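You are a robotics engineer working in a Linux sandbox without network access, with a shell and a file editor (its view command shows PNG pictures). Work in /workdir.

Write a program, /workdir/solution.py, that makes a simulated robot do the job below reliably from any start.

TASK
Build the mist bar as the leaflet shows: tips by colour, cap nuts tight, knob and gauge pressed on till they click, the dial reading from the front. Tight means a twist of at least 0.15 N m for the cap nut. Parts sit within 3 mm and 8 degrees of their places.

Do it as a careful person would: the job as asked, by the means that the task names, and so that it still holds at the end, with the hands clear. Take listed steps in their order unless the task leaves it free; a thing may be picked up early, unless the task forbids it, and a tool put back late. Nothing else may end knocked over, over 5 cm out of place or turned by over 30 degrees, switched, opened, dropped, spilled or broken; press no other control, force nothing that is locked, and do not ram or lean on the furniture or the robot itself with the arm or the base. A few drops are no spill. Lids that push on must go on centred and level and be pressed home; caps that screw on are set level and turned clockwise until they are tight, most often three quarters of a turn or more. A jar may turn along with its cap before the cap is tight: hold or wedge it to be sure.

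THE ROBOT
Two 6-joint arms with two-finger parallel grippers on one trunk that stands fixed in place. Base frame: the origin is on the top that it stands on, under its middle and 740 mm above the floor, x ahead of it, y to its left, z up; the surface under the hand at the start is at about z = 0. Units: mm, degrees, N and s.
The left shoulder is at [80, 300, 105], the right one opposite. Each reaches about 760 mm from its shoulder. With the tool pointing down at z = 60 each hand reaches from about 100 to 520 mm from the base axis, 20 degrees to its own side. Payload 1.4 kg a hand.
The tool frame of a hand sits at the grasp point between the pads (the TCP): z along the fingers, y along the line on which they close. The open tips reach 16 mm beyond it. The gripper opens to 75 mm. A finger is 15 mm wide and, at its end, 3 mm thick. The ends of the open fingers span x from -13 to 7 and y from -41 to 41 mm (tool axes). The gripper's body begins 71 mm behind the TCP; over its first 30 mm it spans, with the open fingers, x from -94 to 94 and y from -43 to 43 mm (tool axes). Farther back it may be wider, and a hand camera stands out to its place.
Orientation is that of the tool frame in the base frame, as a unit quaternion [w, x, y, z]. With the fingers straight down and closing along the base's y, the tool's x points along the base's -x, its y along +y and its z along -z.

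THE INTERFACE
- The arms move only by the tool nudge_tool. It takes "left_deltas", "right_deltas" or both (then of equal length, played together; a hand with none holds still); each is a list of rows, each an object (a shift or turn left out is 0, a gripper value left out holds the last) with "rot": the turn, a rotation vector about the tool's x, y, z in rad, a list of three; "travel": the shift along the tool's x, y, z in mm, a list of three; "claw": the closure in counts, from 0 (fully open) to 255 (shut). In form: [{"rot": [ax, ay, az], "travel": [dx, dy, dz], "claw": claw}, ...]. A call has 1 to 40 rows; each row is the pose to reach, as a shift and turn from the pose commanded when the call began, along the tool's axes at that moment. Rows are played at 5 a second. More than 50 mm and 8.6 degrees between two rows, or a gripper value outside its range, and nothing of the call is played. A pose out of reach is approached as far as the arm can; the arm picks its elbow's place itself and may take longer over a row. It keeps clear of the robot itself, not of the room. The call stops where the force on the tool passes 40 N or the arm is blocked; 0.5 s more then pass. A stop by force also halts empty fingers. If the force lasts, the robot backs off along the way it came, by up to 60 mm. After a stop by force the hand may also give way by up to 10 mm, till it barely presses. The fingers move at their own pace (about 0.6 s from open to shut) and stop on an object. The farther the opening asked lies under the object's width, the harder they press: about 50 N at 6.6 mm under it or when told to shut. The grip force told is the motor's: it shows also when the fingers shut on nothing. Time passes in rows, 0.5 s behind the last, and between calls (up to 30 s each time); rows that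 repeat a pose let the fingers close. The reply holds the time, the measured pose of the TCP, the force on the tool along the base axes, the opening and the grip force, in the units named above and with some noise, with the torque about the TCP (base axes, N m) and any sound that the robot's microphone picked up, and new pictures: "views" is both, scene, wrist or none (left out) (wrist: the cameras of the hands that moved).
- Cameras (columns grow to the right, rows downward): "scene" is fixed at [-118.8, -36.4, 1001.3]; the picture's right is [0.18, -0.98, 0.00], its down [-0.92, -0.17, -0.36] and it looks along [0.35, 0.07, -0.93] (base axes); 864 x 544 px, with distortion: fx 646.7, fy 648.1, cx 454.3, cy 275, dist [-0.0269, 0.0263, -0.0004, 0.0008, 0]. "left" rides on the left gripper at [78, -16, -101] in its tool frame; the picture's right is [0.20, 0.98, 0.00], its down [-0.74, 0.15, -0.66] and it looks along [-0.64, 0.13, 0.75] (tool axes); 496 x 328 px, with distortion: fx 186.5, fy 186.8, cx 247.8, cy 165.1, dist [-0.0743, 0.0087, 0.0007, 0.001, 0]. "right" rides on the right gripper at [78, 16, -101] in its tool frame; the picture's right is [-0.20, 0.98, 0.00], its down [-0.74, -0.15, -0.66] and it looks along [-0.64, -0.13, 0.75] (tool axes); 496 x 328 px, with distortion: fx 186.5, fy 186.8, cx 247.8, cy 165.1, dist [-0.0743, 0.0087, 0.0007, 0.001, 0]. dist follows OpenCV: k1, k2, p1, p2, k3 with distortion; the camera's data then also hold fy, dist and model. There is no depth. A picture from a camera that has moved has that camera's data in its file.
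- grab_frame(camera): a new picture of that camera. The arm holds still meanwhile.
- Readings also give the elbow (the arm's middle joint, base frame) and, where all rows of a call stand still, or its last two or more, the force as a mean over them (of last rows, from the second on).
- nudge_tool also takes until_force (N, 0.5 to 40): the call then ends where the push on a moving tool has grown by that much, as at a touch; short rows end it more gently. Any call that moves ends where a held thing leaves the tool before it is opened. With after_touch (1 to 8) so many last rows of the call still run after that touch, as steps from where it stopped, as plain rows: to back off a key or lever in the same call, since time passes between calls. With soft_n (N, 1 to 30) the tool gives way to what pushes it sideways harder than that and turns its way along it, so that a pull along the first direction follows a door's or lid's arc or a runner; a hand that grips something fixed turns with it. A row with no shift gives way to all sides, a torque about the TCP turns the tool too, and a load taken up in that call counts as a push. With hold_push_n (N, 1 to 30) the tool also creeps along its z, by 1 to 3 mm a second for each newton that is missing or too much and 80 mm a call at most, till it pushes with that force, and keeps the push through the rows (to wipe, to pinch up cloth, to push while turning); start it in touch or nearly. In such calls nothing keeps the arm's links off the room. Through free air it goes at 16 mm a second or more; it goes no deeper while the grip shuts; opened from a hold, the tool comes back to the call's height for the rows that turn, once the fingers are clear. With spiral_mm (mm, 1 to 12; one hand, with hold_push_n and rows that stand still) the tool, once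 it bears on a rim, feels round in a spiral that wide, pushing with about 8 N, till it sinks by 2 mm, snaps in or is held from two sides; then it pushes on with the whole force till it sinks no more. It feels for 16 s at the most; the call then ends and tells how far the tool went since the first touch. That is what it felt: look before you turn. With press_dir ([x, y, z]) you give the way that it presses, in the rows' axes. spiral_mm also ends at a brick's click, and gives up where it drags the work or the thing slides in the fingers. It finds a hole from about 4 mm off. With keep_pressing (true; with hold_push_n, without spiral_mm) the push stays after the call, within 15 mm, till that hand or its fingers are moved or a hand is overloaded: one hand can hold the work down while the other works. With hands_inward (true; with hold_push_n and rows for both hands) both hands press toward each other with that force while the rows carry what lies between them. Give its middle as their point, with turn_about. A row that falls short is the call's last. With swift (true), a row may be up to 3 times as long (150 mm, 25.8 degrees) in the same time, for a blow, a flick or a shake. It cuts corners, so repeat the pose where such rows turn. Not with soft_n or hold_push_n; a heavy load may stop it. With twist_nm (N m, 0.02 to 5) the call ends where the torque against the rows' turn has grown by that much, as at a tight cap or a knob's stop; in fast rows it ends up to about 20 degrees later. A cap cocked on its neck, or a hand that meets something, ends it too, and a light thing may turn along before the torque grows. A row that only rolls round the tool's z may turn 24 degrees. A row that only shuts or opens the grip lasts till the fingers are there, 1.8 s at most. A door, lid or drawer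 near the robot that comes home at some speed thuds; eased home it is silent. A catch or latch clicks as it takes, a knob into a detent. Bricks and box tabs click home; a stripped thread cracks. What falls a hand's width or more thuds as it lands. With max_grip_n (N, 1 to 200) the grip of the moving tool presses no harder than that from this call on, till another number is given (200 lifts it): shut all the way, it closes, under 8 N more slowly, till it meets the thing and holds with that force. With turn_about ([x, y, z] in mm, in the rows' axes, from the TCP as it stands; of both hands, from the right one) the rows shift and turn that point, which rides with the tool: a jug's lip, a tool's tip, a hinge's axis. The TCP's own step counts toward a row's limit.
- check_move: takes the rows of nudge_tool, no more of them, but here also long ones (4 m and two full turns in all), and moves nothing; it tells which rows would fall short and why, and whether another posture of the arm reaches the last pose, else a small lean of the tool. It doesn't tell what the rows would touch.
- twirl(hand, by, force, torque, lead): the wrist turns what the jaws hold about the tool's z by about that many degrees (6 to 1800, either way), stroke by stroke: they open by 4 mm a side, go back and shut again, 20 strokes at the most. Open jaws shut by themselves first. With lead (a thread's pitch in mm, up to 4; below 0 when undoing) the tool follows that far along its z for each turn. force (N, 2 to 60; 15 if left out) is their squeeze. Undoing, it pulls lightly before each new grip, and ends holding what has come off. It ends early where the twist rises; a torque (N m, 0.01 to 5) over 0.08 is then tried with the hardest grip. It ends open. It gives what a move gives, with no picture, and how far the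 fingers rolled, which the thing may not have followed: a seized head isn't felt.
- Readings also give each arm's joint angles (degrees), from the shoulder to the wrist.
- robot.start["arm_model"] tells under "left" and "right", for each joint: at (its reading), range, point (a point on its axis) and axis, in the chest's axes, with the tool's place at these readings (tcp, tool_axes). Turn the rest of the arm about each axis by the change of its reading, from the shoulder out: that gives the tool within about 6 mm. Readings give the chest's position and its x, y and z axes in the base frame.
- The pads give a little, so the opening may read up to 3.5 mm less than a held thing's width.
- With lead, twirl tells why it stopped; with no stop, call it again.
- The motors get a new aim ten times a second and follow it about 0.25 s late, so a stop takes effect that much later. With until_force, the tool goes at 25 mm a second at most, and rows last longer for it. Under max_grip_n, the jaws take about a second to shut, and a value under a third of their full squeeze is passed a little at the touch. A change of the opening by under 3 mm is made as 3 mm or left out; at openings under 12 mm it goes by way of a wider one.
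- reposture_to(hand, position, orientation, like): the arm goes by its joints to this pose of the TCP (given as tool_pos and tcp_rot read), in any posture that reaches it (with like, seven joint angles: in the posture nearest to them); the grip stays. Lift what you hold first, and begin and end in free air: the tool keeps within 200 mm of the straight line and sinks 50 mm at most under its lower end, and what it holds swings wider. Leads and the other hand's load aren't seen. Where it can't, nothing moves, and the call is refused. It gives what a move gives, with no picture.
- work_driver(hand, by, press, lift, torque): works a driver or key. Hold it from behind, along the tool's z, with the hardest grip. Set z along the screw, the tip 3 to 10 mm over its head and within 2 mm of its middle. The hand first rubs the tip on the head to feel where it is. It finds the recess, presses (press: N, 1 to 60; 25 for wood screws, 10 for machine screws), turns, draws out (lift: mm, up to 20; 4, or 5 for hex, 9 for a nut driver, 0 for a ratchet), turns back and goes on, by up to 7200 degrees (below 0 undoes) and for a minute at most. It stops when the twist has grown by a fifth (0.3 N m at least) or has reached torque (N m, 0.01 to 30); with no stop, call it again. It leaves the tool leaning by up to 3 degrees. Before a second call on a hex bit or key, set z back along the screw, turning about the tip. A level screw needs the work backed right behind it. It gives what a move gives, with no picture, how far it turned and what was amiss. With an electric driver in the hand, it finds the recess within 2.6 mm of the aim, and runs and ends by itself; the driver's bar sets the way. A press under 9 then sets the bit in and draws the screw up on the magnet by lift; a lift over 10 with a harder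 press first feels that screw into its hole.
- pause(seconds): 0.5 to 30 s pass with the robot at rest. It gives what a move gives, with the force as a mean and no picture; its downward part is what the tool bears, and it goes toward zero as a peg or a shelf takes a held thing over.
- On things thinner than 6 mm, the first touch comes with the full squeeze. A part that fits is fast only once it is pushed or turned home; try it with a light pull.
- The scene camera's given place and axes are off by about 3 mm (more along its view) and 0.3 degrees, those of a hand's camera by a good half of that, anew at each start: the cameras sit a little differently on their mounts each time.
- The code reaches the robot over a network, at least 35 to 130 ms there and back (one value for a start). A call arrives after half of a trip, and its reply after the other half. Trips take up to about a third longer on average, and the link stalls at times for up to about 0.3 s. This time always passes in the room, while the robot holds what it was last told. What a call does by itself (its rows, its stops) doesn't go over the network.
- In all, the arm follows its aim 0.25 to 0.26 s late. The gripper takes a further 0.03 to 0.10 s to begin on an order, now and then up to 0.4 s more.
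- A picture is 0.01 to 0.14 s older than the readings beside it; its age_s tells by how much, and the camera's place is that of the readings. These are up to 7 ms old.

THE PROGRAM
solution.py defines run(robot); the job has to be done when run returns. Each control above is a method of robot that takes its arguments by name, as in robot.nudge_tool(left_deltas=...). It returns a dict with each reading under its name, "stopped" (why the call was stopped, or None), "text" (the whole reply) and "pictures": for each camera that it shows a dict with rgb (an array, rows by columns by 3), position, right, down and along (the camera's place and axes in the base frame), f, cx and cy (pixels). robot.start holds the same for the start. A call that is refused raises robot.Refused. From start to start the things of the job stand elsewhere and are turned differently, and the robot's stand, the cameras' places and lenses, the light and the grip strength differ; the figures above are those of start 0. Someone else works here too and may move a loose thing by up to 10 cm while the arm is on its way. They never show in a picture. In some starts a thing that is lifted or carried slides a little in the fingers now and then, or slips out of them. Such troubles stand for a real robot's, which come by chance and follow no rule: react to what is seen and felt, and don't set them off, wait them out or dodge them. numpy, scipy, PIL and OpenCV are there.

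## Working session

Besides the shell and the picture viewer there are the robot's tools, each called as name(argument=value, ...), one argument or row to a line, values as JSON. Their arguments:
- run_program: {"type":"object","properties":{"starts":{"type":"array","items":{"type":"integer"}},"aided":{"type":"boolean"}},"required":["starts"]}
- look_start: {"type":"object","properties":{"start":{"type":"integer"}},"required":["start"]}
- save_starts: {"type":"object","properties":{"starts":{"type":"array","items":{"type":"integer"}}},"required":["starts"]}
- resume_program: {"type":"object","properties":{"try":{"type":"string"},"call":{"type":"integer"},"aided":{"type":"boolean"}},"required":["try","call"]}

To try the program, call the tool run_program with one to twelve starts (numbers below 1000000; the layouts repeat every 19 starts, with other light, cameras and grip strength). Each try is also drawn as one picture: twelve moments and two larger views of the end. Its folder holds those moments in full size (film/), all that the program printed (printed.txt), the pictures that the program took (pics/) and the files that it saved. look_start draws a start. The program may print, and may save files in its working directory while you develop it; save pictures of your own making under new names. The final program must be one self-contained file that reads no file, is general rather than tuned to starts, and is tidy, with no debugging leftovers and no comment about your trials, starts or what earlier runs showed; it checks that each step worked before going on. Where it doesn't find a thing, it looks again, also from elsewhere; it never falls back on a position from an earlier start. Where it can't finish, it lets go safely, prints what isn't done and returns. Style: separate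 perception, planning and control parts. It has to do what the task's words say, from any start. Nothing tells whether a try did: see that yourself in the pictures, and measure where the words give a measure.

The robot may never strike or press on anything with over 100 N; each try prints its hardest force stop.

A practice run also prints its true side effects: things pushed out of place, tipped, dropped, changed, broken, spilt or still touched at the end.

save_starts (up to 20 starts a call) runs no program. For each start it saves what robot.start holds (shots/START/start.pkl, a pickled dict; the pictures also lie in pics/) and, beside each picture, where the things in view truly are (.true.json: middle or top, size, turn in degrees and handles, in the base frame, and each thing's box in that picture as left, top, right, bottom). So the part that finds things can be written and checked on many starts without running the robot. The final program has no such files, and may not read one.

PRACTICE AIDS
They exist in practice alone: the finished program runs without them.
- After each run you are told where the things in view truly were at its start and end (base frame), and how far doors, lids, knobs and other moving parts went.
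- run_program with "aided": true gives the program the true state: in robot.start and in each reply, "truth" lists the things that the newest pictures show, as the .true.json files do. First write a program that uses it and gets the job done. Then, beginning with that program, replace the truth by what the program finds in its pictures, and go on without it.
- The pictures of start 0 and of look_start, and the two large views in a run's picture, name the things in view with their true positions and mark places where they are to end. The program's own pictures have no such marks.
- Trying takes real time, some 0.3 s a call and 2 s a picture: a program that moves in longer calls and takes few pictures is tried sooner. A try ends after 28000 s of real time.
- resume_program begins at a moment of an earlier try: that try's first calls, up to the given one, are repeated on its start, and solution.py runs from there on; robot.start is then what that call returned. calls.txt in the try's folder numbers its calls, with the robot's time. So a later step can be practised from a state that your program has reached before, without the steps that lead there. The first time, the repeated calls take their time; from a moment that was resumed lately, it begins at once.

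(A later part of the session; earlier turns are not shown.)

```bash
cd /workdir; sed -n 1500,1960p final.py
```

```text
    shortfalls = np.array([(10 - spare) / 4.5, (40 - room) / 20, (20 - own_room) / 3, stretch / 45])
    return np.where(reached & (room > 0), (shortfalls.clip(0) ** 2).sum(0) + 0.4 * joints[..., 5] ** 2, np.inf)


def pose_costs(arm, tools, openings, solids):
    """For each tool pose, how hard it is to work there, coming from above; inf where it can't be done."""
    costs = np.full(len(tools), np.inf)
    near = np.flatnonzero((tools[:, 2, 2] < -0.55) & (flat_distance(tools[:, :3, 3], arm.base) < 700))
    if len(near):
        costs[near] = reach_costs(arm, np.array([tools[near], raised(tools[near], 30)])).max(0)
    reached = np.flatnonzero(np.isfinite(costs))
    if len(reached):
        room = room_around(arm, tools[reached], openings, solids)
        costs[reached] += np.where(room > 0.3, (6 - room).clip(0) ** 2 / 4, np.inf)
    return costs


def view_costs(arm, tools, point, solids):
    """For each tool pose, a cost for not seeing a point well from there, and for not seeing it from higher up."""
    ways = (np.concatenate([tools, raised(tools, 70)]) @ arm.nominal_mount)[:, :3, 3] - point
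    solids = [solid for solid in solids if clearances(point[None], [solid])[0] > 3]
    hidden = nearest_hit(point, unit(ways), solids) < norm(ways, axis=1)
    return (2.0 * hidden + 6.0 * (unit(ways)[:, 2] < np.sin(LOWEST_VIEW))).reshape(2, -1).sum(0)


def stances(frame):
    """The poses that look the same as this one for a round part, and have a level y for the pads to close along."""
    axis = frame[:3, 2]
    if abs(axis[2]) > 0.95:
        return [frame @ flat_pose(0, 0, spin) for spin in SPINS]
    across = unit(np.cross(Z_AXIS, axis))
    return [pose(frame[:3, 3], np.c_[np.cross(side * across, axis), side * across, axis]) for side in (-1, 1)]


def fingertip_height(tool):
    return apply(tool, FINGER_END)[:, 2].min()


def grasp_at(kind, stance, tilt, floor):
    """The tool's pose for taking a part, with the fingertips as deep as the floor allows."""
    rotation = pointing(heading_of(stance[:3, 1]) - np.pi / 2, tilt)
    pinch = apply(stance, kind.grip.height * Z_AXIS)
    setback = -np.clip(14 * tilt, -6, 6) if kind is SEAL else kind.grip.setback  # only the lower corners reach a seal
    tool = pose(pinch + rotation @ (setback, 0, kind.grip.depth - FINGER_REACH), rotation)
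    lowest = max(floor + 1, pinch[2] - kind.grip.depth)
    return shifted(tool, (lowest - fingertip_height(tool)) * rotation[:, 2] / rotation[2, 2])


def leaning(shape, frame, angle):
    """A part's pose, turned about its y and set on the table."""
    frame = frame @ pose(rotation=turn(angle * Y_AXIS))
    radii, heights = shape.profile.T
    return raised(frame, (radii * norm(frame[:2, 2]) - heights * frame[2, 2]).max() - frame[2, 3])


def safe_lean(shape):
    """A lean from which a part surely falls back onto its foot."""
    return 0.5 * np.arctan2(shape.foot_radius, shape.weight_height)


@dataclass
class Move:
    """One hand takes a part and brings it to another pose."""
    arm: Arm
    part: Part
    grasp: np.ndarray     # the tool's pose when it takes the part
    opening: float        # of the fingers as they come down
    goal: np.ndarray      # the part's pose at the end
    release: np.ndarray   # the tool's pose there
    cost: float


def is_on_table(goal):
    return goal[2, 3] < 21


class Planner:
    """Chooses the arm, the grasp and any detours by which a part gets to its place."""

    def __init__(self, scene, arms):
        self.scene, self.arms = scene, arms
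        self.failures = []  # moves that went wrong

    def distrust(self, kind, arm, tools):
        """For each tool pose, an extra cost for being like one at which a move went wrong."""
        costs = np.zeros(len(tools))
        for move in (move for move in self.failures if move.arm is arm and move.part.kind is kind):
            for failed in (move.grasp, move.release):
                alike = np.einsum("nij,ij->n", tools[:, :3, :3], failed[:3, :3]) > 1 + 2 * np.cos(rad(25))
                costs += (flat_distance(tools[:, :3, 3], failed[:3, 3]) < 20) * (1 + 2 * alike)
        return costs

    def grasps(self, part, arm, tilts):
        """For each way of holding the part, the best grasp, as (grip, tool pose, opening, cost).

        The grip is the tool's pose in the part's frame.
        """
        kind, solids, floor = part.kind, self.scene.solids(without=part), self.scene.floor_at(part.middle)
        frames, flange = stances(part.pose), [(kind.flange, part.pose)] if kind.flange else []
        groups = [frames] if len(frames) > 2 and not part.keyed else [[frame] for frame in frames]
        for group, tilt in itertools.product(groups, tilts):
            tools = np.array([grasp_at(kind, frame, tilt, floor) for frame in group])
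            openings = [kind.grip.width + spare for spare in (14, 8)]
            costs = np.array([pose_costs(arm, tools, (opening, kind.grip.width), solids + flange) + extra
                              for opening, extra in zip(openings, (0, 1.5))])
            costs += view_costs(arm, tools, part.middle, solids) + self.distrust(kind, arm, tools)
            width, best = np.unravel_index(costs.argmin(), costs.shape)
            if np.isfinite(costs.min()):
                grip = inverse(part.pose if part.keyed else group[best]) @ tools[best]
                yield grip, tools[best], openings[width], costs.min()

    def release(self, part, arm, grip, goal, lean=0.0):
        """The cost and the tool's pose of the best way to hold a part at a goal, which is a port or the table.

        On the table it may lean either way by the given angle.
        """
        kind, solids = part.kind, self.scene.solids(without=part)
        options = [(frame, 0.0) for frame in ([goal] if part.keyed and not is_on_table(goal) else stances(goal))]
        if is_on_table(goal):
            lean = lean or safe_lean(kind.shape) * (goal[2, 2] > 0.95 and not part.upright)
            options = [(leaning(kind.shape, frame, angle), 3.0 * bool(angle))
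                       for frame, _ in options for angle in {0, -lean, lean}]
        frames, extras = map(np.array, zip(*options))
        tools, short = frames @ grip, 0 if is_on_table(goal) else kind.fit.release - kind.fit.seat
        costs = pose_costs(arm, raised(tools, short), (kind.grip.width + 8,), solids)
        if kind is NUT and short:
            costs = np.max([np.roll(costs, -steps) for steps in range(len(STROKE))], 0)
        costs += extras + self.distrust(kind, arm, tools)
        return costs.min(), tools[costs.argmin()]

    def moves(self, part, goals):
        """For each arm and goal, the best move there, if there is one."""
        best, tilts = {}, OTHER_TILTS if all(map(is_on_table, goals)) else FITTING_TILTS
        for arm in self.arms:
            for grip, grasp, opening, cost in self.grasps(part, arm, tilts):
                cost += (deg(np.arccos(-grasp[2, 2].clip(-1, 1))) / 10) ** 2 * part.upright
                for number, goal in enumerate(goals):
                    more, release = self.release(part, arm, grip, goal)
                    if cost + more < getattr(best.get((arm, number)), "cost", np.inf):
                        best[arm, number] = Move(arm, part, grasp, opening, goal, release, cost + more)
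        return sorted(best.values(), key=lambda move: move.cost)

    def free_spots(self, part, arms, count):
        """Open places on the table that the arms reach with ease."""
        points = np.pad(TABLE_GRID[::8, ::8], ((0, 0), (0, 0), (0, 1)), constant_values=2)
        bare = ndimage.distance_transform_edt(self.scene.bare_table)[::8, ::8] * CELL
        room = clearances(points, self.scene.solids(without=part), 70.0)
        awkward = sum((np.abs(flat_distance(points, arm.base) - 300) - 70).clip(0) for arm in arms)
        awkward += (190 - flat_distance(points, (0, 0))).clip(0)
        merit = np.where((bare > 12) & (room > 20), room - 0.4 * awkward - 0.03 * flat_distance(points, part.middle), -np.inf)
        spots = []
        while len(spots) < count and np.isfinite(merit.max()):
            spots.append(points[np.unravel_index(merit.argmax(), merit.shape)] * (1, 1, 0))
            merit[flat_distance(points, spots[-1]) < 45] = -np.inf
        return spots

    def resting_places(self, part):
        """Poses on the table in which the part may be put down: first the upright ones, then those on its side."""
        shape = part.kind.shape
        spots = [spot for arms in (self.arms, *zip(self.arms)) for spot in self.free_spots(part, arms, len(arms) + 1)]
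        yield [flat_pose(*spot[:2], 0) for spot in spots]
        if not part.upright:
            lean, height = min(shape.rests(), key=lambda rest: abs(rest[0] - np.pi / 2))
            yield [pose(spot + height * Z_AXIS, turn(yaw * Z_AXIS) @ turn(lean * Y_AXIS)) @ pose(-shape.middle)
                   for spot in spots[::2] for yaw in SPINS[::3]]

    def best_way(self, part, goal, detours):
        """The cost and the first move of the easiest way to the goal by at most so many stops on the table."""
        ways = [(move.cost, move) for move in self.moves(part, [goal])] if part.upright else []
        for rests in self.resting_places(part) if detours else []:
            if min(ways, default=NO_WAY, key=cost_of)[0] < (2 if part.upright else np.inf) * DETOUR_COST:
                break
            for move in self.moves(part, rests)[:8]:
                onward, _ = self.best_way(Part(part.kind, move.goal, origin=part.origin or part), goal, detours - 1)
                ways.append((DETOUR_COST + move.cost + onward, move))
                if detours > 1 and np.isfinite(onward):
                    break
        return min([NO_WAY] + ways, key=cost_of)

    def best_choice(self, parts, goals):
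        """Of some like parts, that one for the first goal which leaves the easiest moves for all the goals."""
        costs = [[min(self.best_way(part, goal, 0)[0], 2 * DETOUR_COST) for part in parts] for goal in goals[:len(parts)]]
        return parts[linear_sum_assignment(np.square(costs))[1][0]]

    def next_move(self, kind, goals):
        """The first move of the easiest way to bring a part of this kind to the first goal; None if there is no way."""
        parts = [part for part in self.scene.loose if part.kind is kind]
        choices = [part for part in parts if part.score > GOOD_SCORE - 0.15] or parts
        if len(choices) > 1:
            choices = [self.best_choice(choices, goals)]
        for detours in range(3):
            cost, move = min([NO_WAY] + [self.best_way(part, goals[0], detours) for part in choices], key=cost_of)
            if cost < (np.inf if detours else 2 * DETOUR_COST):
                break
            choices = parts if detours else choices
        return move or self.clearing_move(parts, goals[0])

    def clearing_move(self, parts, goal):
        """A move that takes away another loose part from beside some parts or from beside a goal."""
        places = [goal[:3, 3]] + [part.middle for part in parts]
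        gaps = {other: min(flat_distance(place, other.middle) or np.inf for place in places) for other in self.scene.loose}
        moves = (move for other in sorted(gaps, key=gaps.get) if parts and gaps[other] < 70
                 for rests in self.resting_places(other) for move in self.moves(other, rests))
        return next(moves, None)

    def nudge(self, part):
        """The arm and the tool's poses before and after a nudge that moves a part into the open; None if there is none."""
        solids, rims, choices = self.scene.solids(without=part), part.rims(), [NO_WAY]
        aim = np.r_[part.middle[:2], max(self.scene.floor_at(part.middle) + 3, part.middle[2] - 4)]
        fingers = np.array([pose(aim, pointing(yaw, tilt)) @ pose(-FINGER_REACH * Z_AXIS)
                            for yaw in SPINS[::2] for tilt in rad([-20, 0, 20])])
        for way, arm in itertools.product(HEADINGS, self.arms):
            path = np.linspace(0, NUDGE_LENGTH, 6)[:, None] * way + 2 * Z_AXIS
            gaps = clearances(rims + path[:, None], solids).min(1)
            if gaps.min() < min(gaps[0], 0) - 1:
                continue
            behind = ((rims - aim) @ way).min() * way
            tools = np.array([shifted(fingers, behind + shift * way) for shift in (-14, 0, NUDGE_LENGTH / 2, NUDGE_LENGTH)])
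            costs = pose_costs(arm, tools[0], (0,), solids + part.solids())
            costs += np.max([pose_costs(arm, each, (0,), solids) for each in tools[1:]], 0)
            openness = clearances((aim + path[-1]) * (1, 1, 0) + [(0, 0, 10), (0, 0, 40)], solids, 50.0).min()
            cost = costs.min() - openness / 2 + 12 * way[0]  # the near side is easier to see and to reach
            choices.append((cost, (arm, *tools[[0, -1], costs.argmin()])))
        return min(choices, key=cost_of)[1]


class HoleSearch:
    """Where to aim a part next, given that the camera may be a little off and where the part did not go in.

    Places are offsets from the hole as seen, along and across the camera's line of sight.
    """

    DOUBT, CAPTURE = np.array([1.5, 0.7]), 0.7

    def __init__(self):
        self.places = square_grid(5, 0.25)
        self.odds = (1 + ((self.places / self.DOUBT) ** 2).sum(-1) / 4) ** -3

    def next_place(self):
        return self.places.reshape(-1, 2)[ndimage.gaussian_filter(self.odds, 2).argmax()]

    def rule_out(self, place):
        self.odds *= 1 - 0.8 * np.exp(-(norm(self.places - place, axis=-1) / self.CAPTURE) ** 2 / 2)


def above(tool, held=()):
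    """The tool pose, raised if need be till the gripper and the points that it holds are at travel height."""
    lowest = apply(tool, np.vstack([gripper_points((40,))[0], *held]))[:, 2].min()
    return raised(tool, max(0.0, TRAVEL_HEIGHT - lowest))


def route(arm, start, end, solids):
    """Joint readings that lead from one raised posture to another, drawn in and up where that is needed."""
    shares = np.linspace(0, 1, 25)[:, None]
    plain = start + shares * (end - start)
    tools = arm.tool(plain)
    tools[:, 2, 3] = np.linspace(tools[0, 2, 3], tools[-1, 2, 3], len(tools))
    inward = unit((arm.base - tools[:, :3, 3]) * (1, 1, 0))
    choices = []
    for pull, lift in ((0, 0), (50, 10), (100, 30), (150, 60), (-50, 30), (-100, 60)):
        pulls = np.minimum(pull, (flat_distance(tools[:, :3, 3], arm.base)[:, None] - 200).clip(0))
        path = arm.solve(shifted(tools, np.sin(np.pi * shares) * (pulls * inward + lift * Z_AXIS)), plain)
        room = room_around(arm, arm.tool(path), (40,), solids)
        choices.append((room.min(), path[1:]))
        if room.min() > min(12, room[0] - 1, room[-1] - 1):
            break
    return max(choices, key=lambda choice: choice[0])[1]


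def arm_solids(arm, joints, opening):
    """An arm's links and gripper as obstacles, each with its pose."""
    ends = arm.chain(joints)[1][[1, 2, 3, 5]]
    links = [(cylinder(50, norm(end - start)), pose(start, turn_onto(Z_AXIS, unit(end - start))))
             for start, end in zip(ends, ends[1:])]
    tool = arm.tool(joints)
    return links + [(solid, tool @ frame) for solid, frame in gripper_solids(opening)]


# =============================================================================
# Control: moving one hand
# =============================================================================

FULL_OPENING = 75.0
ROWS_PER_CALL = 20
SHOULDER, WRIST = [1], [3, 4]  # the joints that lift the tool, and those that swing it sideways
JOINT_LAG = rad([0.17, 0.24, 0.2, 0.27, 0.2, 0.2])  # by which friction keeps each joint behind its aim


class Trouble(Exception):
    """A step did not go as planned."""


class Stopped(Trouble):
    """The robot ended a move early."""


class Hand:
    """One arm with its gripper and camera. All poses given to it are true poses."""

    def __init__(self, robot, side):
        self.robot, self.side = robot, side
        start, view = robot.start, robot.start["pictures"][side]
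        self.arm = Arm(start["arm_model"][side], pose(start["chest position"], squared_up(start["chest axes"])), None)
        self.arm.nominal_mount = inverse(self.arm.home_tool) @ self.read_camera(view)
        self.lens, self.clicks = Lens(view), 0
        self.take_in(start)
        self.aim = self.joints

    @staticmethod
    def read_camera(view):
        return pose(view["position"], squared_up([view["right"], view["down"], view["along"]]))

    def take_in(self, reply):
        """Updates the hand's state from a reply."""
        w, x, y, z = reply[self.side + "_tcp_rot"]
        reading = pose(reply[self.side + "_tool_pos"], Rotation.from_quat([x, y, z, w]).as_matrix())
        view = (reply.get("pictures") or {}).get(self.side)
        if view:
            reading[:3, :3] = (self.read_camera(view) @ inverse(self.arm.nominal_mount))[:3, :3]
        joints = rad(reply[self.side + "_joint angles"])[self.arm.real]
        self.joints = self.arm.solve_read(reading, joints, (joints - 0.1, joints + 0.1), 3)
        self.opening = reply[self.side + "_width"]
        self.clicks += any(sound in reply["text"].partition("heard:")[2] for sound in ("snap", "click"))
        self.reply = reply
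        self.picture = Picture(view["rgb"], self.lens, self.arm, self.joints, self.opening) if view else None

    def send(self, control, **arguments):
        try:
            self.take_in(control(**arguments))
        except self.robot.Refused as refusal:
            raise Trouble(f"the robot refused a move ({refusal})") from refusal

    @property
    def tool(self):
        return self.arm.tool(self.joints)

    def strides(self, waypoints, speed):
        """How many rows each step between some joint readings takes at `speed` mm a second."""
        tools = self.arm.read_tool(waypoints)
        turns = Rotation.from_matrix(tools[1:, :3, :3] @ np.swapaxes(tools[:-1, :3, :3], 1, 2)).magnitude()
        return np.maximum(norm(np.diff(tools[:, :3, 3], axis=0), axis=1) / (0.2 * speed), turns / rad(7)) + 1e-9

    def play(self, path, opening=None, look=False, **options):
        """Sends the aim along a path of joint readings, a row or more each."""
        path = np.vstack([self.aim, path])
        path = np.vstack([np.linspace(start, end, int(np.ceil(rows / 1.1)) + 1)[1:]
                          for start, end, rows in zip(path, path[1:], self.strides(path, 200))])
        for first in range(0, len(path), ROWS_PER_CALL):
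            piece = path[first:first + ROWS_PER_CALL]
            steps = inverse(self.arm.read_tool(self.aim)) @ self.arm.read_tool(piece)
            rows = [{"travel": step[:3, 3].tolist(), "rot": turn_vector(step[:3, :3]).tolist()} for step in steps]
            if opening is not None:
                for row in rows:
                    row["claw"] = int(round(255 * np.clip(1 - opening / FULL_OPENING, 0, 1)))
            views = "wrist" if look and first + ROWS_PER_CALL >= len(path) else "none"
            self.send(self.robot.nudge_tool, **{self.side + "_deltas": rows}, views=views, **options)
            self.aim = piece[-1]
            if self.reply["stopped"]:
                self.aim = self.joints
                raise Stopped(f"the {self.side} hand was {self.reply['stopped']}")
            if "out of reach" in self.reply["text"]:
                short = norm(step_between(self.tool, self.arm.tool(self.aim))[:3])
                self.relax()
                if short > 12:
                    raise Trouble(f"the {self.side} hand does not reach far enough")

    def relax(self):
        """Sets the robot's aim to where the hand is. A call that stops or falls short leaves it a little off."""
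        joints = self.joints
        reading = self.arm.read_tool(joints)
        self.send(self.robot.reposture_to, hand=self.side, like=self.reply[self.side + "_joint angles"],
                  position=reading[:3, 3].tolist(),
                  orientation=np.roll(Rotation.from_matrix(reading[:3, :3]).as_quat(), 1).tolist())
        self.aim = joints

    def hold(self, rows=1, **options):
        self.play([self.aim] * rows, **options)

    def look(self):
        """A picture from where the hand is now."""
        if self.picture is None:
            self.hold(look=True)
        return self.picture

    def follow(self, waypoints, speed=150.0, **options):
        """Goes smoothly through closely spaced joint readings, at most at `speed` mm a second."""
        waypoints = np.vstack([self.aim, self.within_limits(waypoints)])
        progress = np.r_[0, np.cumsum(self.strides(waypoints, speed))]
        pace = np.minimum(1, 0.4 + 0.3 * np.arange(500))
        paces = next(paces for paces in (np.minimum(pace[:count], pace[:count][::-1]) for count in range(1, 500))
                     if paces.sum() >= progress[-1])
        marks = np.cumsum(paces) / paces.sum() * progress[-1]
        path = np.stack([np.interp(marks, progress, joint) for joint in waypoints.T], -1)
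        self.play(list(path) + [path[-1]] * options.get("look", False), **options)

    def aim_for(self, joints):
        """The aim that should bring the joints to rest at these readings, given their friction."""
        way = joints - self.joints
        lag = self.aim - self.joints
        lag = np.sign(way) * np.clip(np.sign(way) * lag, 0.5 * JOINT_LAG, 3 * JOINT_LAG)
        lag = np.where(np.abs(way) > rad(0.7), np.sign(way) * JOINT_LAG, lag)
        return self.within_limits(np.where(np.abs(way) > rad(0.04), joints + lag, self.aim))

    def within_limits(self, joints):
        return np.clip(joints, self.arm.limits[0] + rad(0.8), self.arm.limits[1] - rad(0.8))

    def glide(self, target, speed=60.0, **options):
        """Moves the tool along a straight line."""
        start = self.tool
        step = step_between(start, target)
        shares = np.linspace(0, 1, 2 + int(norm(step[:3]) / 8 + norm(step[3:]) / 0.1))[1:]
        path = self.arm.solve(np.array([moved(start, share * step) for share in shares]),
                              np.tile(self.joints, (len(shares), 1)))
        self.follow(path + self.aim_for(path[-1]) - path[-1], speed, **options)

    def slopes(self, point):
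        """For each joint, how a point that rides with the tool moves as the joint turns."""
        _, points, axes = self.arm.chain(self.arm.true_joints(self.joints, self.arm.errors))
        return np.cross(axes, point - self.arm.drift(self.arm.errors) - points)

    def inch(self, point, shift, moving, rows=1, **options):
        """Shifts a point that rides with the tool by turning only some joints. Friction keeps the others still."""
        way = np.zeros(6)
        way[moving] = np.linalg.lstsq(self.slopes(point)[moving].T, shift, rcond=None)[0]
        low, high = self.arm.usable_limits()
        if (np.minimum(self.joints + way - low, high - self.joints - way)[moving] < rad(0.5)).any():
            return self.glide(shifted(self.tool, shift), 25, **options)
        aim = np.where(np.abs(way) > rad(0.06), self.aim_for(self.joints + way), self.joints)
        self.play([aim - way * (1 - row / rows) for row in range(1, rows + 1)], **options)

    def wiggle(self, size=rad(1.2), **options):
        """Stirs with the wrist, which works a part that has caught its hole further in."""
        angles = np.arange(0, 5 * np.pi + 0.1, np.pi / 3)
        sizes = size * np.minimum(1, (angles[-1] - angles) / (2 * np.pi))
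        path = np.tile(self.aim, (len(angles), 1))
        path[:, WRIST] += sizes[:, None] * np.c_[np.cos(angles), np.sin(angles)]
        self.play(list(path), **options)

    def pushing(self, path, force):
        """The aims that make the tool push down with a force (N) along a path of joint readings."""
        return np.array([joints + self.arm.lead_for(joints, -force * Z_AXIS) for joints in path])

    def press(self, force):
        self.play(self.pushing([self.joints] * 3, force))

    def ease(self):
        """Takes the strain off the joints, so that the hand does not spring when it lets go."""
        self.play([self.joints])

    def close(self, force):
        """Shuts the fingers with the strain taken off, as that shakes the joints free to follow their aim."""
        self.play([self.joints] * 3, opening=0, max_grip_n=force)
        for _ in range(4):
            if self.reply[self.side + "_grip_force"] < 0.4 * force:
                self.hold(2)

    def open(self, opening):
        self.hold(2, opening=opening)


# =============================================================================
```

```bash
cd /workdir; sed -n 1960,2480p final.py
```

```text
# =============================================================================
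# Control: looking around, taking parts and putting them in
# =============================================================================

# Where the left hand looks from, as x, y, z, yaw and tilt; the right hand mirrors them.
INNER_VIEWS = [(260, 300, 135, 0, 0), (230, 120, 135, 0, 0), (200, 150, 135, -100, 0), (200, 0, 130, -90, 0),
               (260, -10, 125, 35, 8)]
OUTER_VIEWS = [(320, 0, 120, -30, 10), (340, 110, 130, 0, 0), (340, 190, 130, -85, -8), (330, 330, 135, 15, 0),
               (320, 480, 130, 10, 10), (240, 490, 135, 70, 0), (170, 420, 125, 100, 0)]
VIEW_CHANGES = [(0, 0, 0, 0, 0), (-45, 35, -10, 30, 0), (30, -35, 0, -30, 10), (-70, -20, -10, -40, -10)]
PARKED = 230, 360, 140, 20, 0


def view_pose(hand, x, y, z, yaw, tilt):
    side = np.sign(hand.arm.base[1])
    return pose((x, side * y, z), pointing(side * rad(yaw), rad(tilt)))


def view_poses(hand, views, change):
    return [view_pose(hand, *view) for view in np.add(views, change)]


class Worker:
    """Moves the two hands over the table, one at a time."""

    def __init__(self, robot):
        self.hands = [Hand(robot, side) for side in ("left", "right")]
        self.scene = Scene([hand.arm for hand in self.hands])
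        self.planner = Planner(self.scene, [hand.arm for hand in self.hands])
        self.busy, self.view_changes = None, itertools.cycle(VIEW_CHANGES)
        self.offered = set()  # each kind and port for which a part has been held right over that port

    def hand_of(self, arm):
        return next(hand for hand in self.hands if hand.arm is arm)

    def travel(self, hand, tool, held=(), **options):
        """Takes the hand over the things on the table to above a pose, after parking the other hand."""
        other = next(each for each in self.hands if each is not hand)
        if self.busy is other:
            self.travel(other, view_pose(other, *PARKED))
        self.busy = hand
        if above(hand.tool, held)[2, 3] > hand.tool[2, 3] + 6:
            hand.glide(above(hand.tool, held), 100)
        solids = self.scene.solids() + arm_solids(other.arm, other.joints, other.opening)
        end = hand.arm.solve(above(tool, held))
        path = route(hand.arm, hand.joints, end, solids)
        hand.follow(path + hand.aim_for(end) - end, 200, **options)

    def views(self, hand, tools, opening=0):
        """Pictures from those of some tool poses that have room."""
        pictures = []
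        for tool in tools:
            reached = hand.arm.tool(hand.arm.solve(tool))
            if self.scene.on_table(tool[:3, 3], 50) and room_around(hand.arm, reached[None], (0,), self.scene.solids())[0] > 15:
                with contextlib.suppress(Trouble):
                    self.travel(hand, tool, opening=opening, look=True)
                    pictures.append(hand.look())
        return pictures

    def survey(self):
        """Looks over the whole table, calibrates the arms and finds the things. Tells whether the bar was found."""
        scene, pictures = self.scene, [hand.look() for hand in self.hands]
        for change in itertools.islice(self.view_changes, len(VIEW_CHANGES)):
            for hand in self.hands:
                tools = view_poses(hand, INNER_VIEWS, change)
                pictures += self.views(hand, tools[:1], 75) + self.views(hand, tools[1:2], 20) + self.views(hand, tools[2:])
            if scene.calibrate(pictures):
                scene.leaflet = find_leaflet(top_view(pictures, 3, scene.robot_solids + scene.bar.solids()))
            for hand, order in zip(self.hands[::-1], (1, -1)):
                pictures += self.views(hand, view_poses(hand, OUTER_VIEWS[::order], change))
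            if scene.calibrate(pictures) and min(scene.port_sightings(hand.arm) for hand in self.hands) >= 8:
                scene.find_fixtures(pictures)
                scene.find_parts(pictures)
                scene.refine_calibration(pictures)
                return True
        return False

    def look_again(self):
        """Forgets where the loose parts were and finds them anew, each time from other places. Returns the pictures."""
        scene, pictures = self.scene, []
        change = next(self.view_changes)
        for hand in sorted(self.hands, key=lambda hand: hand is not self.busy):
            pictures += self.views(hand, view_poses(hand, INNER_VIEWS + OUTER_VIEWS, change))
        scene.find_fixtures(pictures)
        scene.find_parts(pictures)
        return pictures

    def dislodge(self, kind):
        """Nudges a part that the fingers can't get round out of its place, with the shut fingertips."""
        nudges = (self.planner.nudge(part) for part in self.scene.loose if part.kind is kind)
        for arm, start, end in itertools.islice(filter(None, nudges), 1):
            with contextlib.suppress(Trouble):
                self.travel(self.hand_of(arm), start, opening=0)
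                self.busy.glide(start, 40)
                self.busy.glide(end, 30)
                self.busy.glide(shifted(self.busy.tool, 0.1 * step_between(end, start)[:3] + 30 * Z_AXIS))

    def park(self):
        with contextlib.suppress(Trouble):
            if self.busy:
                self.travel(self.busy, view_pose(self.busy, *PARKED))


# =============================================================================
# Control: taking a part and putting it in its place
# =============================================================================

class Handler:
    """Carries out one move of one part."""

    HOVER = 2.5          # height over a rim from which the part is aimed
    PROBE = 5.0          # how far the aim goes under a rim; the soft arm turns that into about 3 N
    CAUGHT = 2.5         # depth under the rim that shows that the part has found its way in
    NUT_TORQUE = 0.25    # N m; well over what counts as tight
    LEAST_STROKES = 9    # quarter turns that a cap nut takes before it can be home

    def __init__(self, worker, move):
        self.worker, self.scene, self.move = worker, worker.scene, move
        self.hand, self.kind, self.hold = worker.hand_of(move.arm), move.part.kind, None
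        self.view = None  # the last picture with a good view of the part where it lay

    # ---- Taking, carrying and putting down

    def arrive(self, tool, held=(), opening=None):
        self.worker.travel(self.hand, tool, held, opening=opening)
        self.hand.relax()

    def sighted(self, reach):
        """The part, where the newest good view of it shows it."""
        part, solids = self.move.part, self.scene.solids(without=self.move.part)
        if nearest_views([self.hand.look()], part.middle, solids, 1):
            self.view = self.hand.look()
        return located(part, [self.view], solids, reach) if self.view else part

    def track(self, tool, reach=6):
        """The grasp, following the part to where the hand's camera shows it."""
        part, seen = self.move.part, self.sighted(reach)
        if seen.score < FAIR_SCORE:
            raise Trouble(f"the {self.kind.name} is not where it was")
        tool, part.pose = seen.pose @ inverse(part.pose) @ tool, seen.pose
        return tool

    def feel_floor(self, tool):
        """The grasp, corrected in height by touching what the part rests on, if the fingertips come that near to it."""
        hand, part = self.hand, self.move.part
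        floor, solids = self.scene.floor_at(part.middle), self.scene.solids(without=part)
        gap = fingertip_height(tool) - floor
        if gap > 10 or room_around(hand.arm, raised(tool, 1 - gap)[None], (self.move.opening,), solids)[0] < 0.5:
            return tool
        hand.glide(raised(tool, 3 - gap), 40)
        hand.inch(hand.tool[:3, 3], (tool[2, 3] - gap - 7 - hand.tool[2, 3]) * Z_AXIS, SHOULDER, 4)
        error = np.clip(fingertip_height(hand.tool) - floor, -4, 4)
        part.pose = raised(part.pose, error)
        return raised(tool, error)

    def approach(self):
        """Brings the open fingers round the part."""
        hand = self.hand
        self.arrive(self.move.grasp, opening=self.move.opening)
        tool = self.track(self.move.grasp)
        hand.glide(raised(tool, 22), 100, look=True)
        tool = self.feel_floor(self.track(tool))
        for attempt in range(6):
            miss = tool[:3, 3] - hand.tool[:3, 3]
            if attempt and norm(miss[:2]) < 1.2 and abs(miss[2]) < 0.7:
                break
            if norm(miss) > 4:
                hand.glide(tool, look=True)
            else:
                hand.inch(hand.tool[:3, 3], miss, SHOULDER + WRIST, look=True)
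            tool = self.track(tool, 4)
        if fingertip_height(self.move.grasp) < self.scene.floor_at(tool[:3, 3]) + 1.1:
            hand.inch(hand.tool[:3, 3], -3 * Z_AXIS, SHOULDER, 2)  # a flat part is caught only right at the floor

    def take(self):
        hand, part = self.hand, self.move.part
        self.approach()
        off_peg = self.kind is SEAL and part.middle[2] < self.scene.floor_at(part.middle) + 5.5
        hand.close(LOOSE_SEAL_FORCE if off_peg else self.kind.grip.force)
        if abs(hand.opening - self.kind.grip.width + 1) > 3.5:
            raise Trouble(f"the fingers did not close on the {self.kind.name}")
        self.hold = Hold(hand.look(), self.sighted(4))
        self.scene.loose.remove(part)
        hand.glide(raised(hand.tool, 30), 60, look=True)
        self.check_hold()
        if part.keyed:
            self.read_dial()

    def read_dial(self):
        """Takes note of how the gauge is turned in the fingers. Returns its pose."""
        frame = self.held_pose()
        spin = dial_turn([(self.hand.look(), frame)])
        self.hold.frame = self.hold.frame @ spin
        return frame @ spin

    @property
    def holding(self):
        return self.hold is not None and self.hand.opening > self.kind.grip.width / 3

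    def check_hold(self):
        """Makes sure that the part is still held, and follows any slip."""
        if not self.holding:
            raise Trouble(f"the {self.kind.name} has slipped out of the fingers")
        self.hold.follow_slip(self.hand.look(), self.scene.solids())

    def held_pose(self):
        """The part's pose in the newest picture."""
        frame = self.hold.seen_in(self.hand.look(), self.scene.solids()) if self.holding else None
        if frame is None:
            raise Trouble(f"the {self.kind.name} is not seen in the fingers")
        return frame

    def release_for(self, goals):
        """The best tool pose that brings the part, as it is held now, to one of some poses.

        On the table it is set down as near to such a pose as the arm can turn it.
        """
        for lean in rad(np.arange(0, 91, 15) if is_on_table(goals[0]) else [0]):
            cost, tool = min((self.worker.planner.release(self.move.part, self.hand.arm, inverse(self.hold.frame), goal, lean)
                              for goal in goals), key=cost_of)
            if np.isfinite(cost):
                return tool
        raise Trouble(f"the {self.kind.name} can't be set down the way it is held")

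    def carry(self, goals, height):
        """Brings the part to a height above one of some poses. Returns the tool's pose for setting it there."""
        for _ in range(3):
            tool, before = self.release_for(goals), self.hold.frame
            self.arrive(raised(tool, height), [self.hold.corners()])
            self.check_hold()
            if angle_between(before[:3, 2], self.hold.frame[:3, 2]) < rad(2):
                break
        tool = shifted(tool, tool[:3, :3] @ (before - self.hold.frame)[:3, 3])
        self.hand.glide(raised(tool, height), 80, look=True)
        return tool

    def put_down(self, goals):
        """Sets the part on the table, at one of some poses."""
        hand = self.hand
        tool = self.carry(goals, 10)
        hand.glide(raised(tool, 3), 40)
        hand.inch(hand.tool[:3, 3], (tool[2, 3] - 5 - hand.tool[2, 3]) * Z_AXIS, SHOULDER, 4)
        expected = Part(self.kind, hand.tool @ self.hold.frame)
        self.let_go()
        pictures = [hand.look()]
        hand.glide(above(hand.tool), 100, look=True)
        pictures.append(hand.look())
        part = self.scene.examine(self.kind, expected.middle, pictures, likely_axis=expected.axis)
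        if part.score < FAIR_SCORE:
            raise Trouble(f"the {self.kind.name} did not stay where it was put")
        self.scene.add_loose(part, pictures)

    def let_go(self):
        """Opens the fingers, at first just enough for the part to settle between them, and draws them off."""
        self.hold = None
        self.hand.ease()
        for spare in (1.5, 8) if self.hand.opening > 2 else ():
            self.hand.open(self.kind.grip.width + spare)
        self.hand.glide(raised(self.hand.tool, 24), 60, look=True)

    def give_up(self):
        """Frees the hand after a trouble: what it still holds goes back onto the table."""
        with contextlib.suppress(Trouble):
            self.hand.ease()
        for goals in self.worker.planner.resting_places(self.move.part) if self.holding else []:
            with contextlib.suppress(Trouble):
                if self.holding:
                    return self.put_down(goals)
        with contextlib.suppress(Trouble):
            self.let_go()

    # ---- Fitting

    def miss(self, port):
        """The part's foot, and the way from there to the middle of the rim, as the newest picture shows them."""
        frame = self.held_pose()
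        mouth = self.scene.mouth(self.hand.look(), port, [(self.kind.shape, frame)])
        self.worker.offered.add((self.kind, port))
        return frame[:3, 3], mouth + self.kind.fit.entry * Z_AXIS - frame[:3, 3]

    @property
    def depth(self):
        """How far the part's foot is under the rim."""
        return self.kind.fit.entry - (self.hand.tool @ self.hold.frame)[2, 3]

    def level_axes(self):
        """Level directions along and across the camera's line of sight."""
        across = unit(self.hand.tool[:3, 1] * (1, 1, 0))
        return np.array([np.cross(across, Z_AXIS), across])

    def touch_down(self, port, aside, tolerance=0.45):
        """Aims at the rim's middle, or `aside` it, and lowers the part till it rests."""
        hand = self.hand
        for attempt in range(8):
            foot, miss = self.miss(port)
            falling = hand.slopes(foot)[SHOULDER[0]]
            across = (miss + aside @ self.level_axes() - falling * miss[2] / falling[2]) * (1, 1, 0)
            hovering = abs(miss[2] + self.HOVER) < 1.2
            if hovering and norm(across) < tolerance * (1 + attempt / 6) or attempt == 7:
                break
            if hovering and norm(across) < 2.5:
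                hand.inch(foot, across, WRIST, look=True)
            else:
                hand.inch(foot, across + (miss[2] + self.HOVER) * Z_AXIS, SHOULDER + WRIST, look=True)
        hand.inch(foot, (miss[2] - self.PROBE - 2 * (not self.hold.height_known)) * Z_AXIS, SHOULDER, 3)

    def back_off(self, port):
        """Lifts the part off the rim on which it stands, after noting how high it sits in the fingers."""
        foot, miss = self.miss(port)
        self.hold.stands_at(self.hand.look(), self.held_pose(), foot[2] + miss[2])
        self.hand.inch(foot, self.HOVER * Z_AXIS, SHOULDER, look=True)

    def face_front(self):
        """Turns the gauge about its axis till its dial reads from the front."""
        for tolerance in rad([1.5, 2, 3, 4]):
            frame, tool = self.read_dial(), self.hand.tool
            error = wrap(heading_of(self.move.goal[:, 0]) - heading_of(frame[:, 0]))
            if abs(error) < tolerance:
                return
            self.hand.glide(moved(tool, pivot(tool, frame[:3, 3], error.clip(-0.2, 0.2) * Z_AXIS)), 40, look=True)
        raise Trouble("the dial does not come round to the front")

    def engage(self, port):
        """Gets the part started in or on its place. Tells whether that worked."""
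        hand, fit = self.hand, self.kind.fit
        self.carry([self.move.goal], fit.entry - fit.seat + 10)
        hand.glide(shifted(hand.tool, self.miss(port)[1] + 5 * Z_AXIS), 40, look=True)
        if self.move.part.keyed:
            self.face_front()
        search = HoleSearch()
        for _ in range(8):
            if not self.hold.height_known:
                self.touch_down(port, np.array([0, 4.0]), 1.0)
                self.back_off(port)
            self.touch_down(port, search.next_place())
            if 0.7 < self.depth < self.CAUGHT + 1:
                hand.wiggle()
            if self.depth > self.CAUGHT:
                return True
            search.rule_out(self.level_axes() @ -self.miss(port)[1])
            if self.depth < 0.7:
                self.back_off(port)
            else:
                hand.inch(hand.tool[:3, 3], (self.depth + self.HOVER) * Z_AXIS, SHOULDER, look=True)
        self.hold.height_known = False
        return False

    def sink(self):
        """Lowers the engaged part as far as the fingers allow."""
        hand, fit = self.hand, self.kind.fit
        for attempt in range(4):
            short = fit.entry - fit.release - self.depth
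            if short < 1 + attempt / 2 or attempt > 1 and short < 0.4 * self.depth:
                return
            hand.glide(raised(hand.tool, -short - 2), 15)
            if attempt:
                hand.wiggle()
        raise Trouble(f"the {self.kind.name} jams")

    def snap_home(self, clicks):
        """Presses the engaged part till the hand has heard more than so many clicks."""
        self.hand.glide(raised(self.hand.tool, self.depth + self.kind.fit.seat - self.kind.fit.entry), 15)
        for force in (5, 10, 15, 19, 23, 27, 31, 34):
            if self.hand.clicks > clicks:
                return
            self.hand.press(force)
        if self.hand.clicks == clicks:
            raise Trouble(f"the {self.kind.name} does not click")

    def stroke_from(self, tool, axis):
        """Joint readings that turn the tool anticlockwise about the upright z of a frame."""
        return self.hand.arm.solve(np.array([axis @ flat_pose(0, 0, angle) @ inverse(axis) @ tool for angle in STROKE]))

    def set_on_thread(self, port):
        """Lowers the cap nut over the tip and turns it backward, so that it drops onto its thread.

        Returns the joint readings of that backward stroke.
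        """
        hand, fit = self.hand, self.kind.fit
        self.carry([self.move.goal], fit.entry - fit.seat + 32)
        for height in (28, 12, 3):
            hand.glide(shifted(hand.tool, self.miss(port)[1] + height * Z_AXIS), 40, look=True)
        foot, miss = self.miss(port)
        axis = pose(foot + miss + (fit.release - fit.entry) * Z_AXIS)
        stroke = self.stroke_from(shifted(hand.tool, axis[:3, 3] - foot), axis)
        hand.follow(hand.pushing(stroke[:1], 2), 15)
        hand.follow(hand.pushing(stroke, 2))
        for attempt in range(4):
            if self.depth > self.CAUGHT + 1:
                self.hold = None
                return stroke
            if attempt:
                self.back_off(port)
                self.touch_down(port, np.zeros(2))
            hand.wiggle()
        raise Trouble("the cap nut does not drop onto its thread")

    def binds_in(self, stroke):
        """Turns the cap nut clockwise with a fresh grip. Tells whether it met the full torque or threw the fingers off."""
        hand = self.hand
        hand.ease()
        hand.open(self.kind.grip.width + 9)
        hand.follow(stroke[np.abs(stroke - hand.joints).sum(1).argmin():])
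        hand.close(45)
        try:
            hand.follow(hand.pushing(stroke[::-1], 2), twist_nm=self.NUT_TORQUE)
        except Stopped as stop:
            if "torque" not in str(stop) and "left the tool" not in str(stop):
                raise
            return True
        return hand.reply[hand.side + "_ft_torque"][2] > self.NUT_TORQUE

    def screw_tight(self, stroke, least_strokes):
        """Turns the cap nut, stroke by stroke, till it binds twice in a row or three times in all."""
        binds = []
        for count in range(20):
            binds.append(self.binds_in(stroke[-3:] if any(binds[-1:]) else stroke) and count >= least_strokes)
            if self.hand.opening < self.kind.grip.width / 2 and not binds[-1]:
                raise Trouble("the fingers have lost the cap nut")
            if sum(binds[-2:]) == 2 or sum(binds) == 3 or self.hand.opening < self.kind.grip.width / 2:
                return
        raise Trouble("the cap nut does not get tight")

    def screw_on(self):
        """Tightens a cap nut that stands on its port already."""
        move = self.move
        move.grasp = move.part.pose @ inverse(move.goal) @ move.release
        self.approach()
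        axis = pose(move.part.pose[:3, 3])
        self.screw_tight(self.stroke_from(raised(self.hand.tool, self.kind.fit.release - axis[2, 3]), axis), 0)
        self.scene.loose.remove(move.part)
        self.let_go()

    def install(self, port):
        """Puts the part in or on a port in the way that its kind takes."""
        clicks = self.hand.clicks
        if self.kind is NUT:
            self.screw_tight(self.set_on_thread(port), self.LEAST_STROKES)
        elif not any(self.engage(port) for _ in range(2)):
            raise Trouble(f"the {self.kind.name} does not go in")
        elif self.kind in FASTENED:
            self.snap_home(clicks)
        else:
            self.sink()
        self.let_go()


# =============================================================================
# The job
# =============================================================================

MOVES_PER_STEP = 16


def leaflet_steps(patch_colours):
    """The steps in the leaflet's order, each a kind of part and its port."""
    tips = [TIPS[colour] for colour in patch_colours]
    nozzles = [step for kinds in ([STRAINER] * 3, [SEAL] * 3, tips, [NUT] * 3) for step in zip(kinds, NOZZLE_PORTS)]
    return nozzles + [(SPOOL, VALVE_PORT), (KNOB, VALVE_PORT), (GAUGE, GAUGE_PORT)]


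def is_home(part):
    return part is not None and part.pose[2, 3] < part.kind.fit.seat + 3


def try_move(worker, move, port):
    """Carries out a move. Tells whether it went as planned."""
    handler = Handler(worker, move)
    try:
        if is_on_table(move.goal):
            handler.take()
            handler.put_down([move.goal])
        elif move.part.kind is NUT and flat_distance(move.part.middle, move.goal[:3, 3]) < 5:
            handler.screw_on()
        else:
            handler.take()
            handler.install(port)
        return True
    except Trouble as trouble:
        print(f"Trying again, as {trouble}.")
        worker.planner.failures.append(move)
        handler.give_up()
        return False


def do_step(worker, kind, port, later_ports):
    """Brings one part to its port, finding it anew after any trouble. Tells whether it is seen to be home."""
    scene = worker.scene
    for _ in range(MOVES_PER_STEP):
        move = worker.planner.next_move(kind, [scene.seat_of(kind, each) for each in (port, *later_ports)])
        done = move is not None and try_move(worker, move, port)
        if done and is_on_table(move.goal):
            continue
        if done and is_home(scene.seen_on(port, kind, [worker.busy.look()])):
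            return True
        if move is None:
            worker.dislodge(kind)
        pictures = worker.look_again()
        part = scene.find_on(port, kind, pictures) if (kind, port) in worker.offered else None
        if is_home(part) and (done or kind not in FASTENED):
            return True
        if part:
            scene.loose.append(part)
    return False


def run(robot):
    worker = Worker(robot)
    if not worker.survey():
        print("Not done: the bar was not found.")
        return
    steps, blocked = leaflet_steps(worker.scene.patch_colours), set()
    for number, (kind, port) in enumerate(steps, 1):
        later_ports = [other for each, other in steps[number:] if each is kind and other not in blocked]
        if port not in blocked and do_step(worker, kind, port, later_ports):
            worker.scene.stacks[port].append(Part(kind, worker.scene.seat_of(kind, port)))
        else:
            blocked.add(port)
            print(f"Not done: the {kind.name} on port {port + 1} from the left.")
    worker.park()
```

```bash
cd /workdir; cat ed.py; grep -n "DEV" src/*.py | cut -c1-170; cat dev_solution.py; cp -r src bak/src_1150
```

```text
def edit(p,*pairs):
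    p=p if '/' in p or p.endswith('.py') else __import__('glob').glob(f'/workdir/src/{p}_*.py')[0]
    s=open(p).read()
    for a,b in pairs:
        if isinstance(a,tuple):
            assert s.count(a[0])==1,(p,a[0],s.count(a[0]))
            i=s.index(a[0]);j=s.index(a[1],i) if a[1] else len(s);s=s[:i]+b+s[j:]
        else:
            assert s.count(a)==1,(p,a,s.count(a))
            s=s.replace(a,b)
    open(p,'w').write(s)
src/e_things.py:355:            trace('   seen_on %.2f' % score, seen and '%.2f %.1f' % (seen.colour_score, lift + best_shift([seen], (0.3, 0.3, 10))[2]))  #DEV
src/e_things.py:419:            trace('   propped', kind.name, best.middle, '%.2f' % best.score, propped.middle, '%.2f' % propped.score)  #DEV
src/e_things.py:478:        trace('   slip? %.2f/%.2f' % (readings[0][0], score), step[:3] @ tool[:3, :3], '%.0f' % deg(step[3:] @ tool[:3, 1]), truth(self.kind, apply(fr
src/g_control.py:83:                trace('  STOP', self.reply["stopped"][:90], calls())  #DEV
src/g_control.py:88:                trace('  REACH', short, [line for line in self.reply["text"].split('\n') if 'reach' in line], calls())  #DEV
src/h_skills.py:74:                trace('sightings', [scene.port_sightings(hand.arm) for hand in self.hands], 'bar yaw %.1f' % deg(heading_of(scene.bar.pose[:, 0])))  #D
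src/h_skills.py:95:            trace('NUDGE', yt(start), start[:3, 3], end[:3, 3], calls())  #DEV
src/i_handling.py:36:        case('track', self)  #DEV
src/i_handling.py:38:        trace('   track %.2f' % seen.score, local(self.hand, seen.middle - part.middle), truth(self.kind, seen.middle), None if self.view is self.han
src/i_handling.py:54:        trace('  floor', round(gap, 1), 'err %.1f' % error, hand.reply[hand.side + '_force'])  #DEV
src/i_handling.py:74:        trace('  take tries', attempt, 'miss', miss)  #DEV
src/i_handling.py:85:        case('closed', self)  #DEV
src/i_handling.py:87:        trace('  closed %.1f' % hand.opening, 'mid', apply(self.hold.frame, self.kind.shape.middle), truth(self.kind, part.middle))  #DEV
src/i_handling.py:109:        case('slip', self)  #DEV
src/i_handling.py:114:        case('held', self)  #DEV
src/i_handling.py:140:        trace('  carry', yt(tool), calls())  #DEV
src/i_handling.py:157:        trace('  put down', round(part.score, 2), part.axis, truth(self.kind, part.middle))  #DEV
src/i_handling.py:187:        self.shown = frame, mouth  #DEV
src/i_handling.py:215:        trace('   hover', attempt, local(hand, miss), 'lean %.0f' % deg(angle_between(self.shown[0][:3, 2], Z_AXIS)), truth(self.kind, apply(self.sh
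src/i_handling.py:222:        trace('   rim z %.1f' % miss[2], 'then', local(self.hand, self.miss(port)[1]), truth(self.kind, apply(self.shown[0], self.kind.shape.middle)
src/i_handling.py:230:            trace('  dial %.1f' % deg(error), yaw_of(self.kind, frame[:3, 3] + 19 * Z_AXIS))  #DEV
src/i_handling.py:251:            trace('  peck %.1f' % self.depth, hand.reply[hand.side + '_force'])  #DEV
src/i_handling.py:255:            shot(self, port)  #DEV
src/i_handling.py:269:                trace('  sunk', attempt, '%.1f' % short, 'tips %.1f' % apply(hand.tool, FINGERTIP)[:, 2].min(), truth(self.kind, apply(hand.tool @ s
src/i_handling.py:281:                trace('  snapped before', force, yaw_of(self.kind, self.hand.tool[:3, 3]))  #DEV
src/i_handling.py:306:            trace('  depth %.1f' % self.depth, truth(self.kind, axis[:3, 3] + 12 * Z_AXIS, hand))  #DEV
src/i_handling.py:328:            trace('   turned %.0f' % deg(hand.joints[5] - stroke[-1, 5]), hand.opening, yaw_of(self.kind, self.move.goal[:3, 3]))  #DEV
src/i_handling.py:330:        if len(stroke) < 7: trace('   short lag %.1f' % deg(hand.aim - hand.joints)[5], hand.opening, yaw_of(self.kind, self.move.goal[:3, 3]))  #DE
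src/i_handling.py:338:            if count < 1 or count > 10: trace('  stroke', count, self.hand.tool[:3, 3], yt(self.hand.tool), truth(self.kind, self.move.goal[:3, 3] +
src/j_job.py:24:    trace(move.part.kind.name, port, handler.hand.side, yt(move.grasp), yt(move.release), 'cost %.1f' % move.cost, move.part.middle, '->', move.goal[:3, 3
src/j_job.py:37:        trace('TROUBLE', trouble, calls())  #DEV
src/j_job.py:48:        if not move: trace('NO MOVE', kind.name, [(p.middle, p.axis) for p in scene.loose if p.kind is kind])  #DEV
src/j_job.py:52:        if done: snap(worker.busy, [(kind.shape, scene.seat_of(kind, port))], scene.port(port)[:3, 3] + (0, 0, 10), 'home'); trace('  home?', truth(kind, 
src/j_job.py:57:        trace('LOOK AGAIN', calls())  #DEV
import sys
sys.path.insert(0,'/workdir')
import devkit,mist
def run(robot):
    r=devkit.begin(robot)
    try: mist.run(r)
    finally: devkit.end()
```

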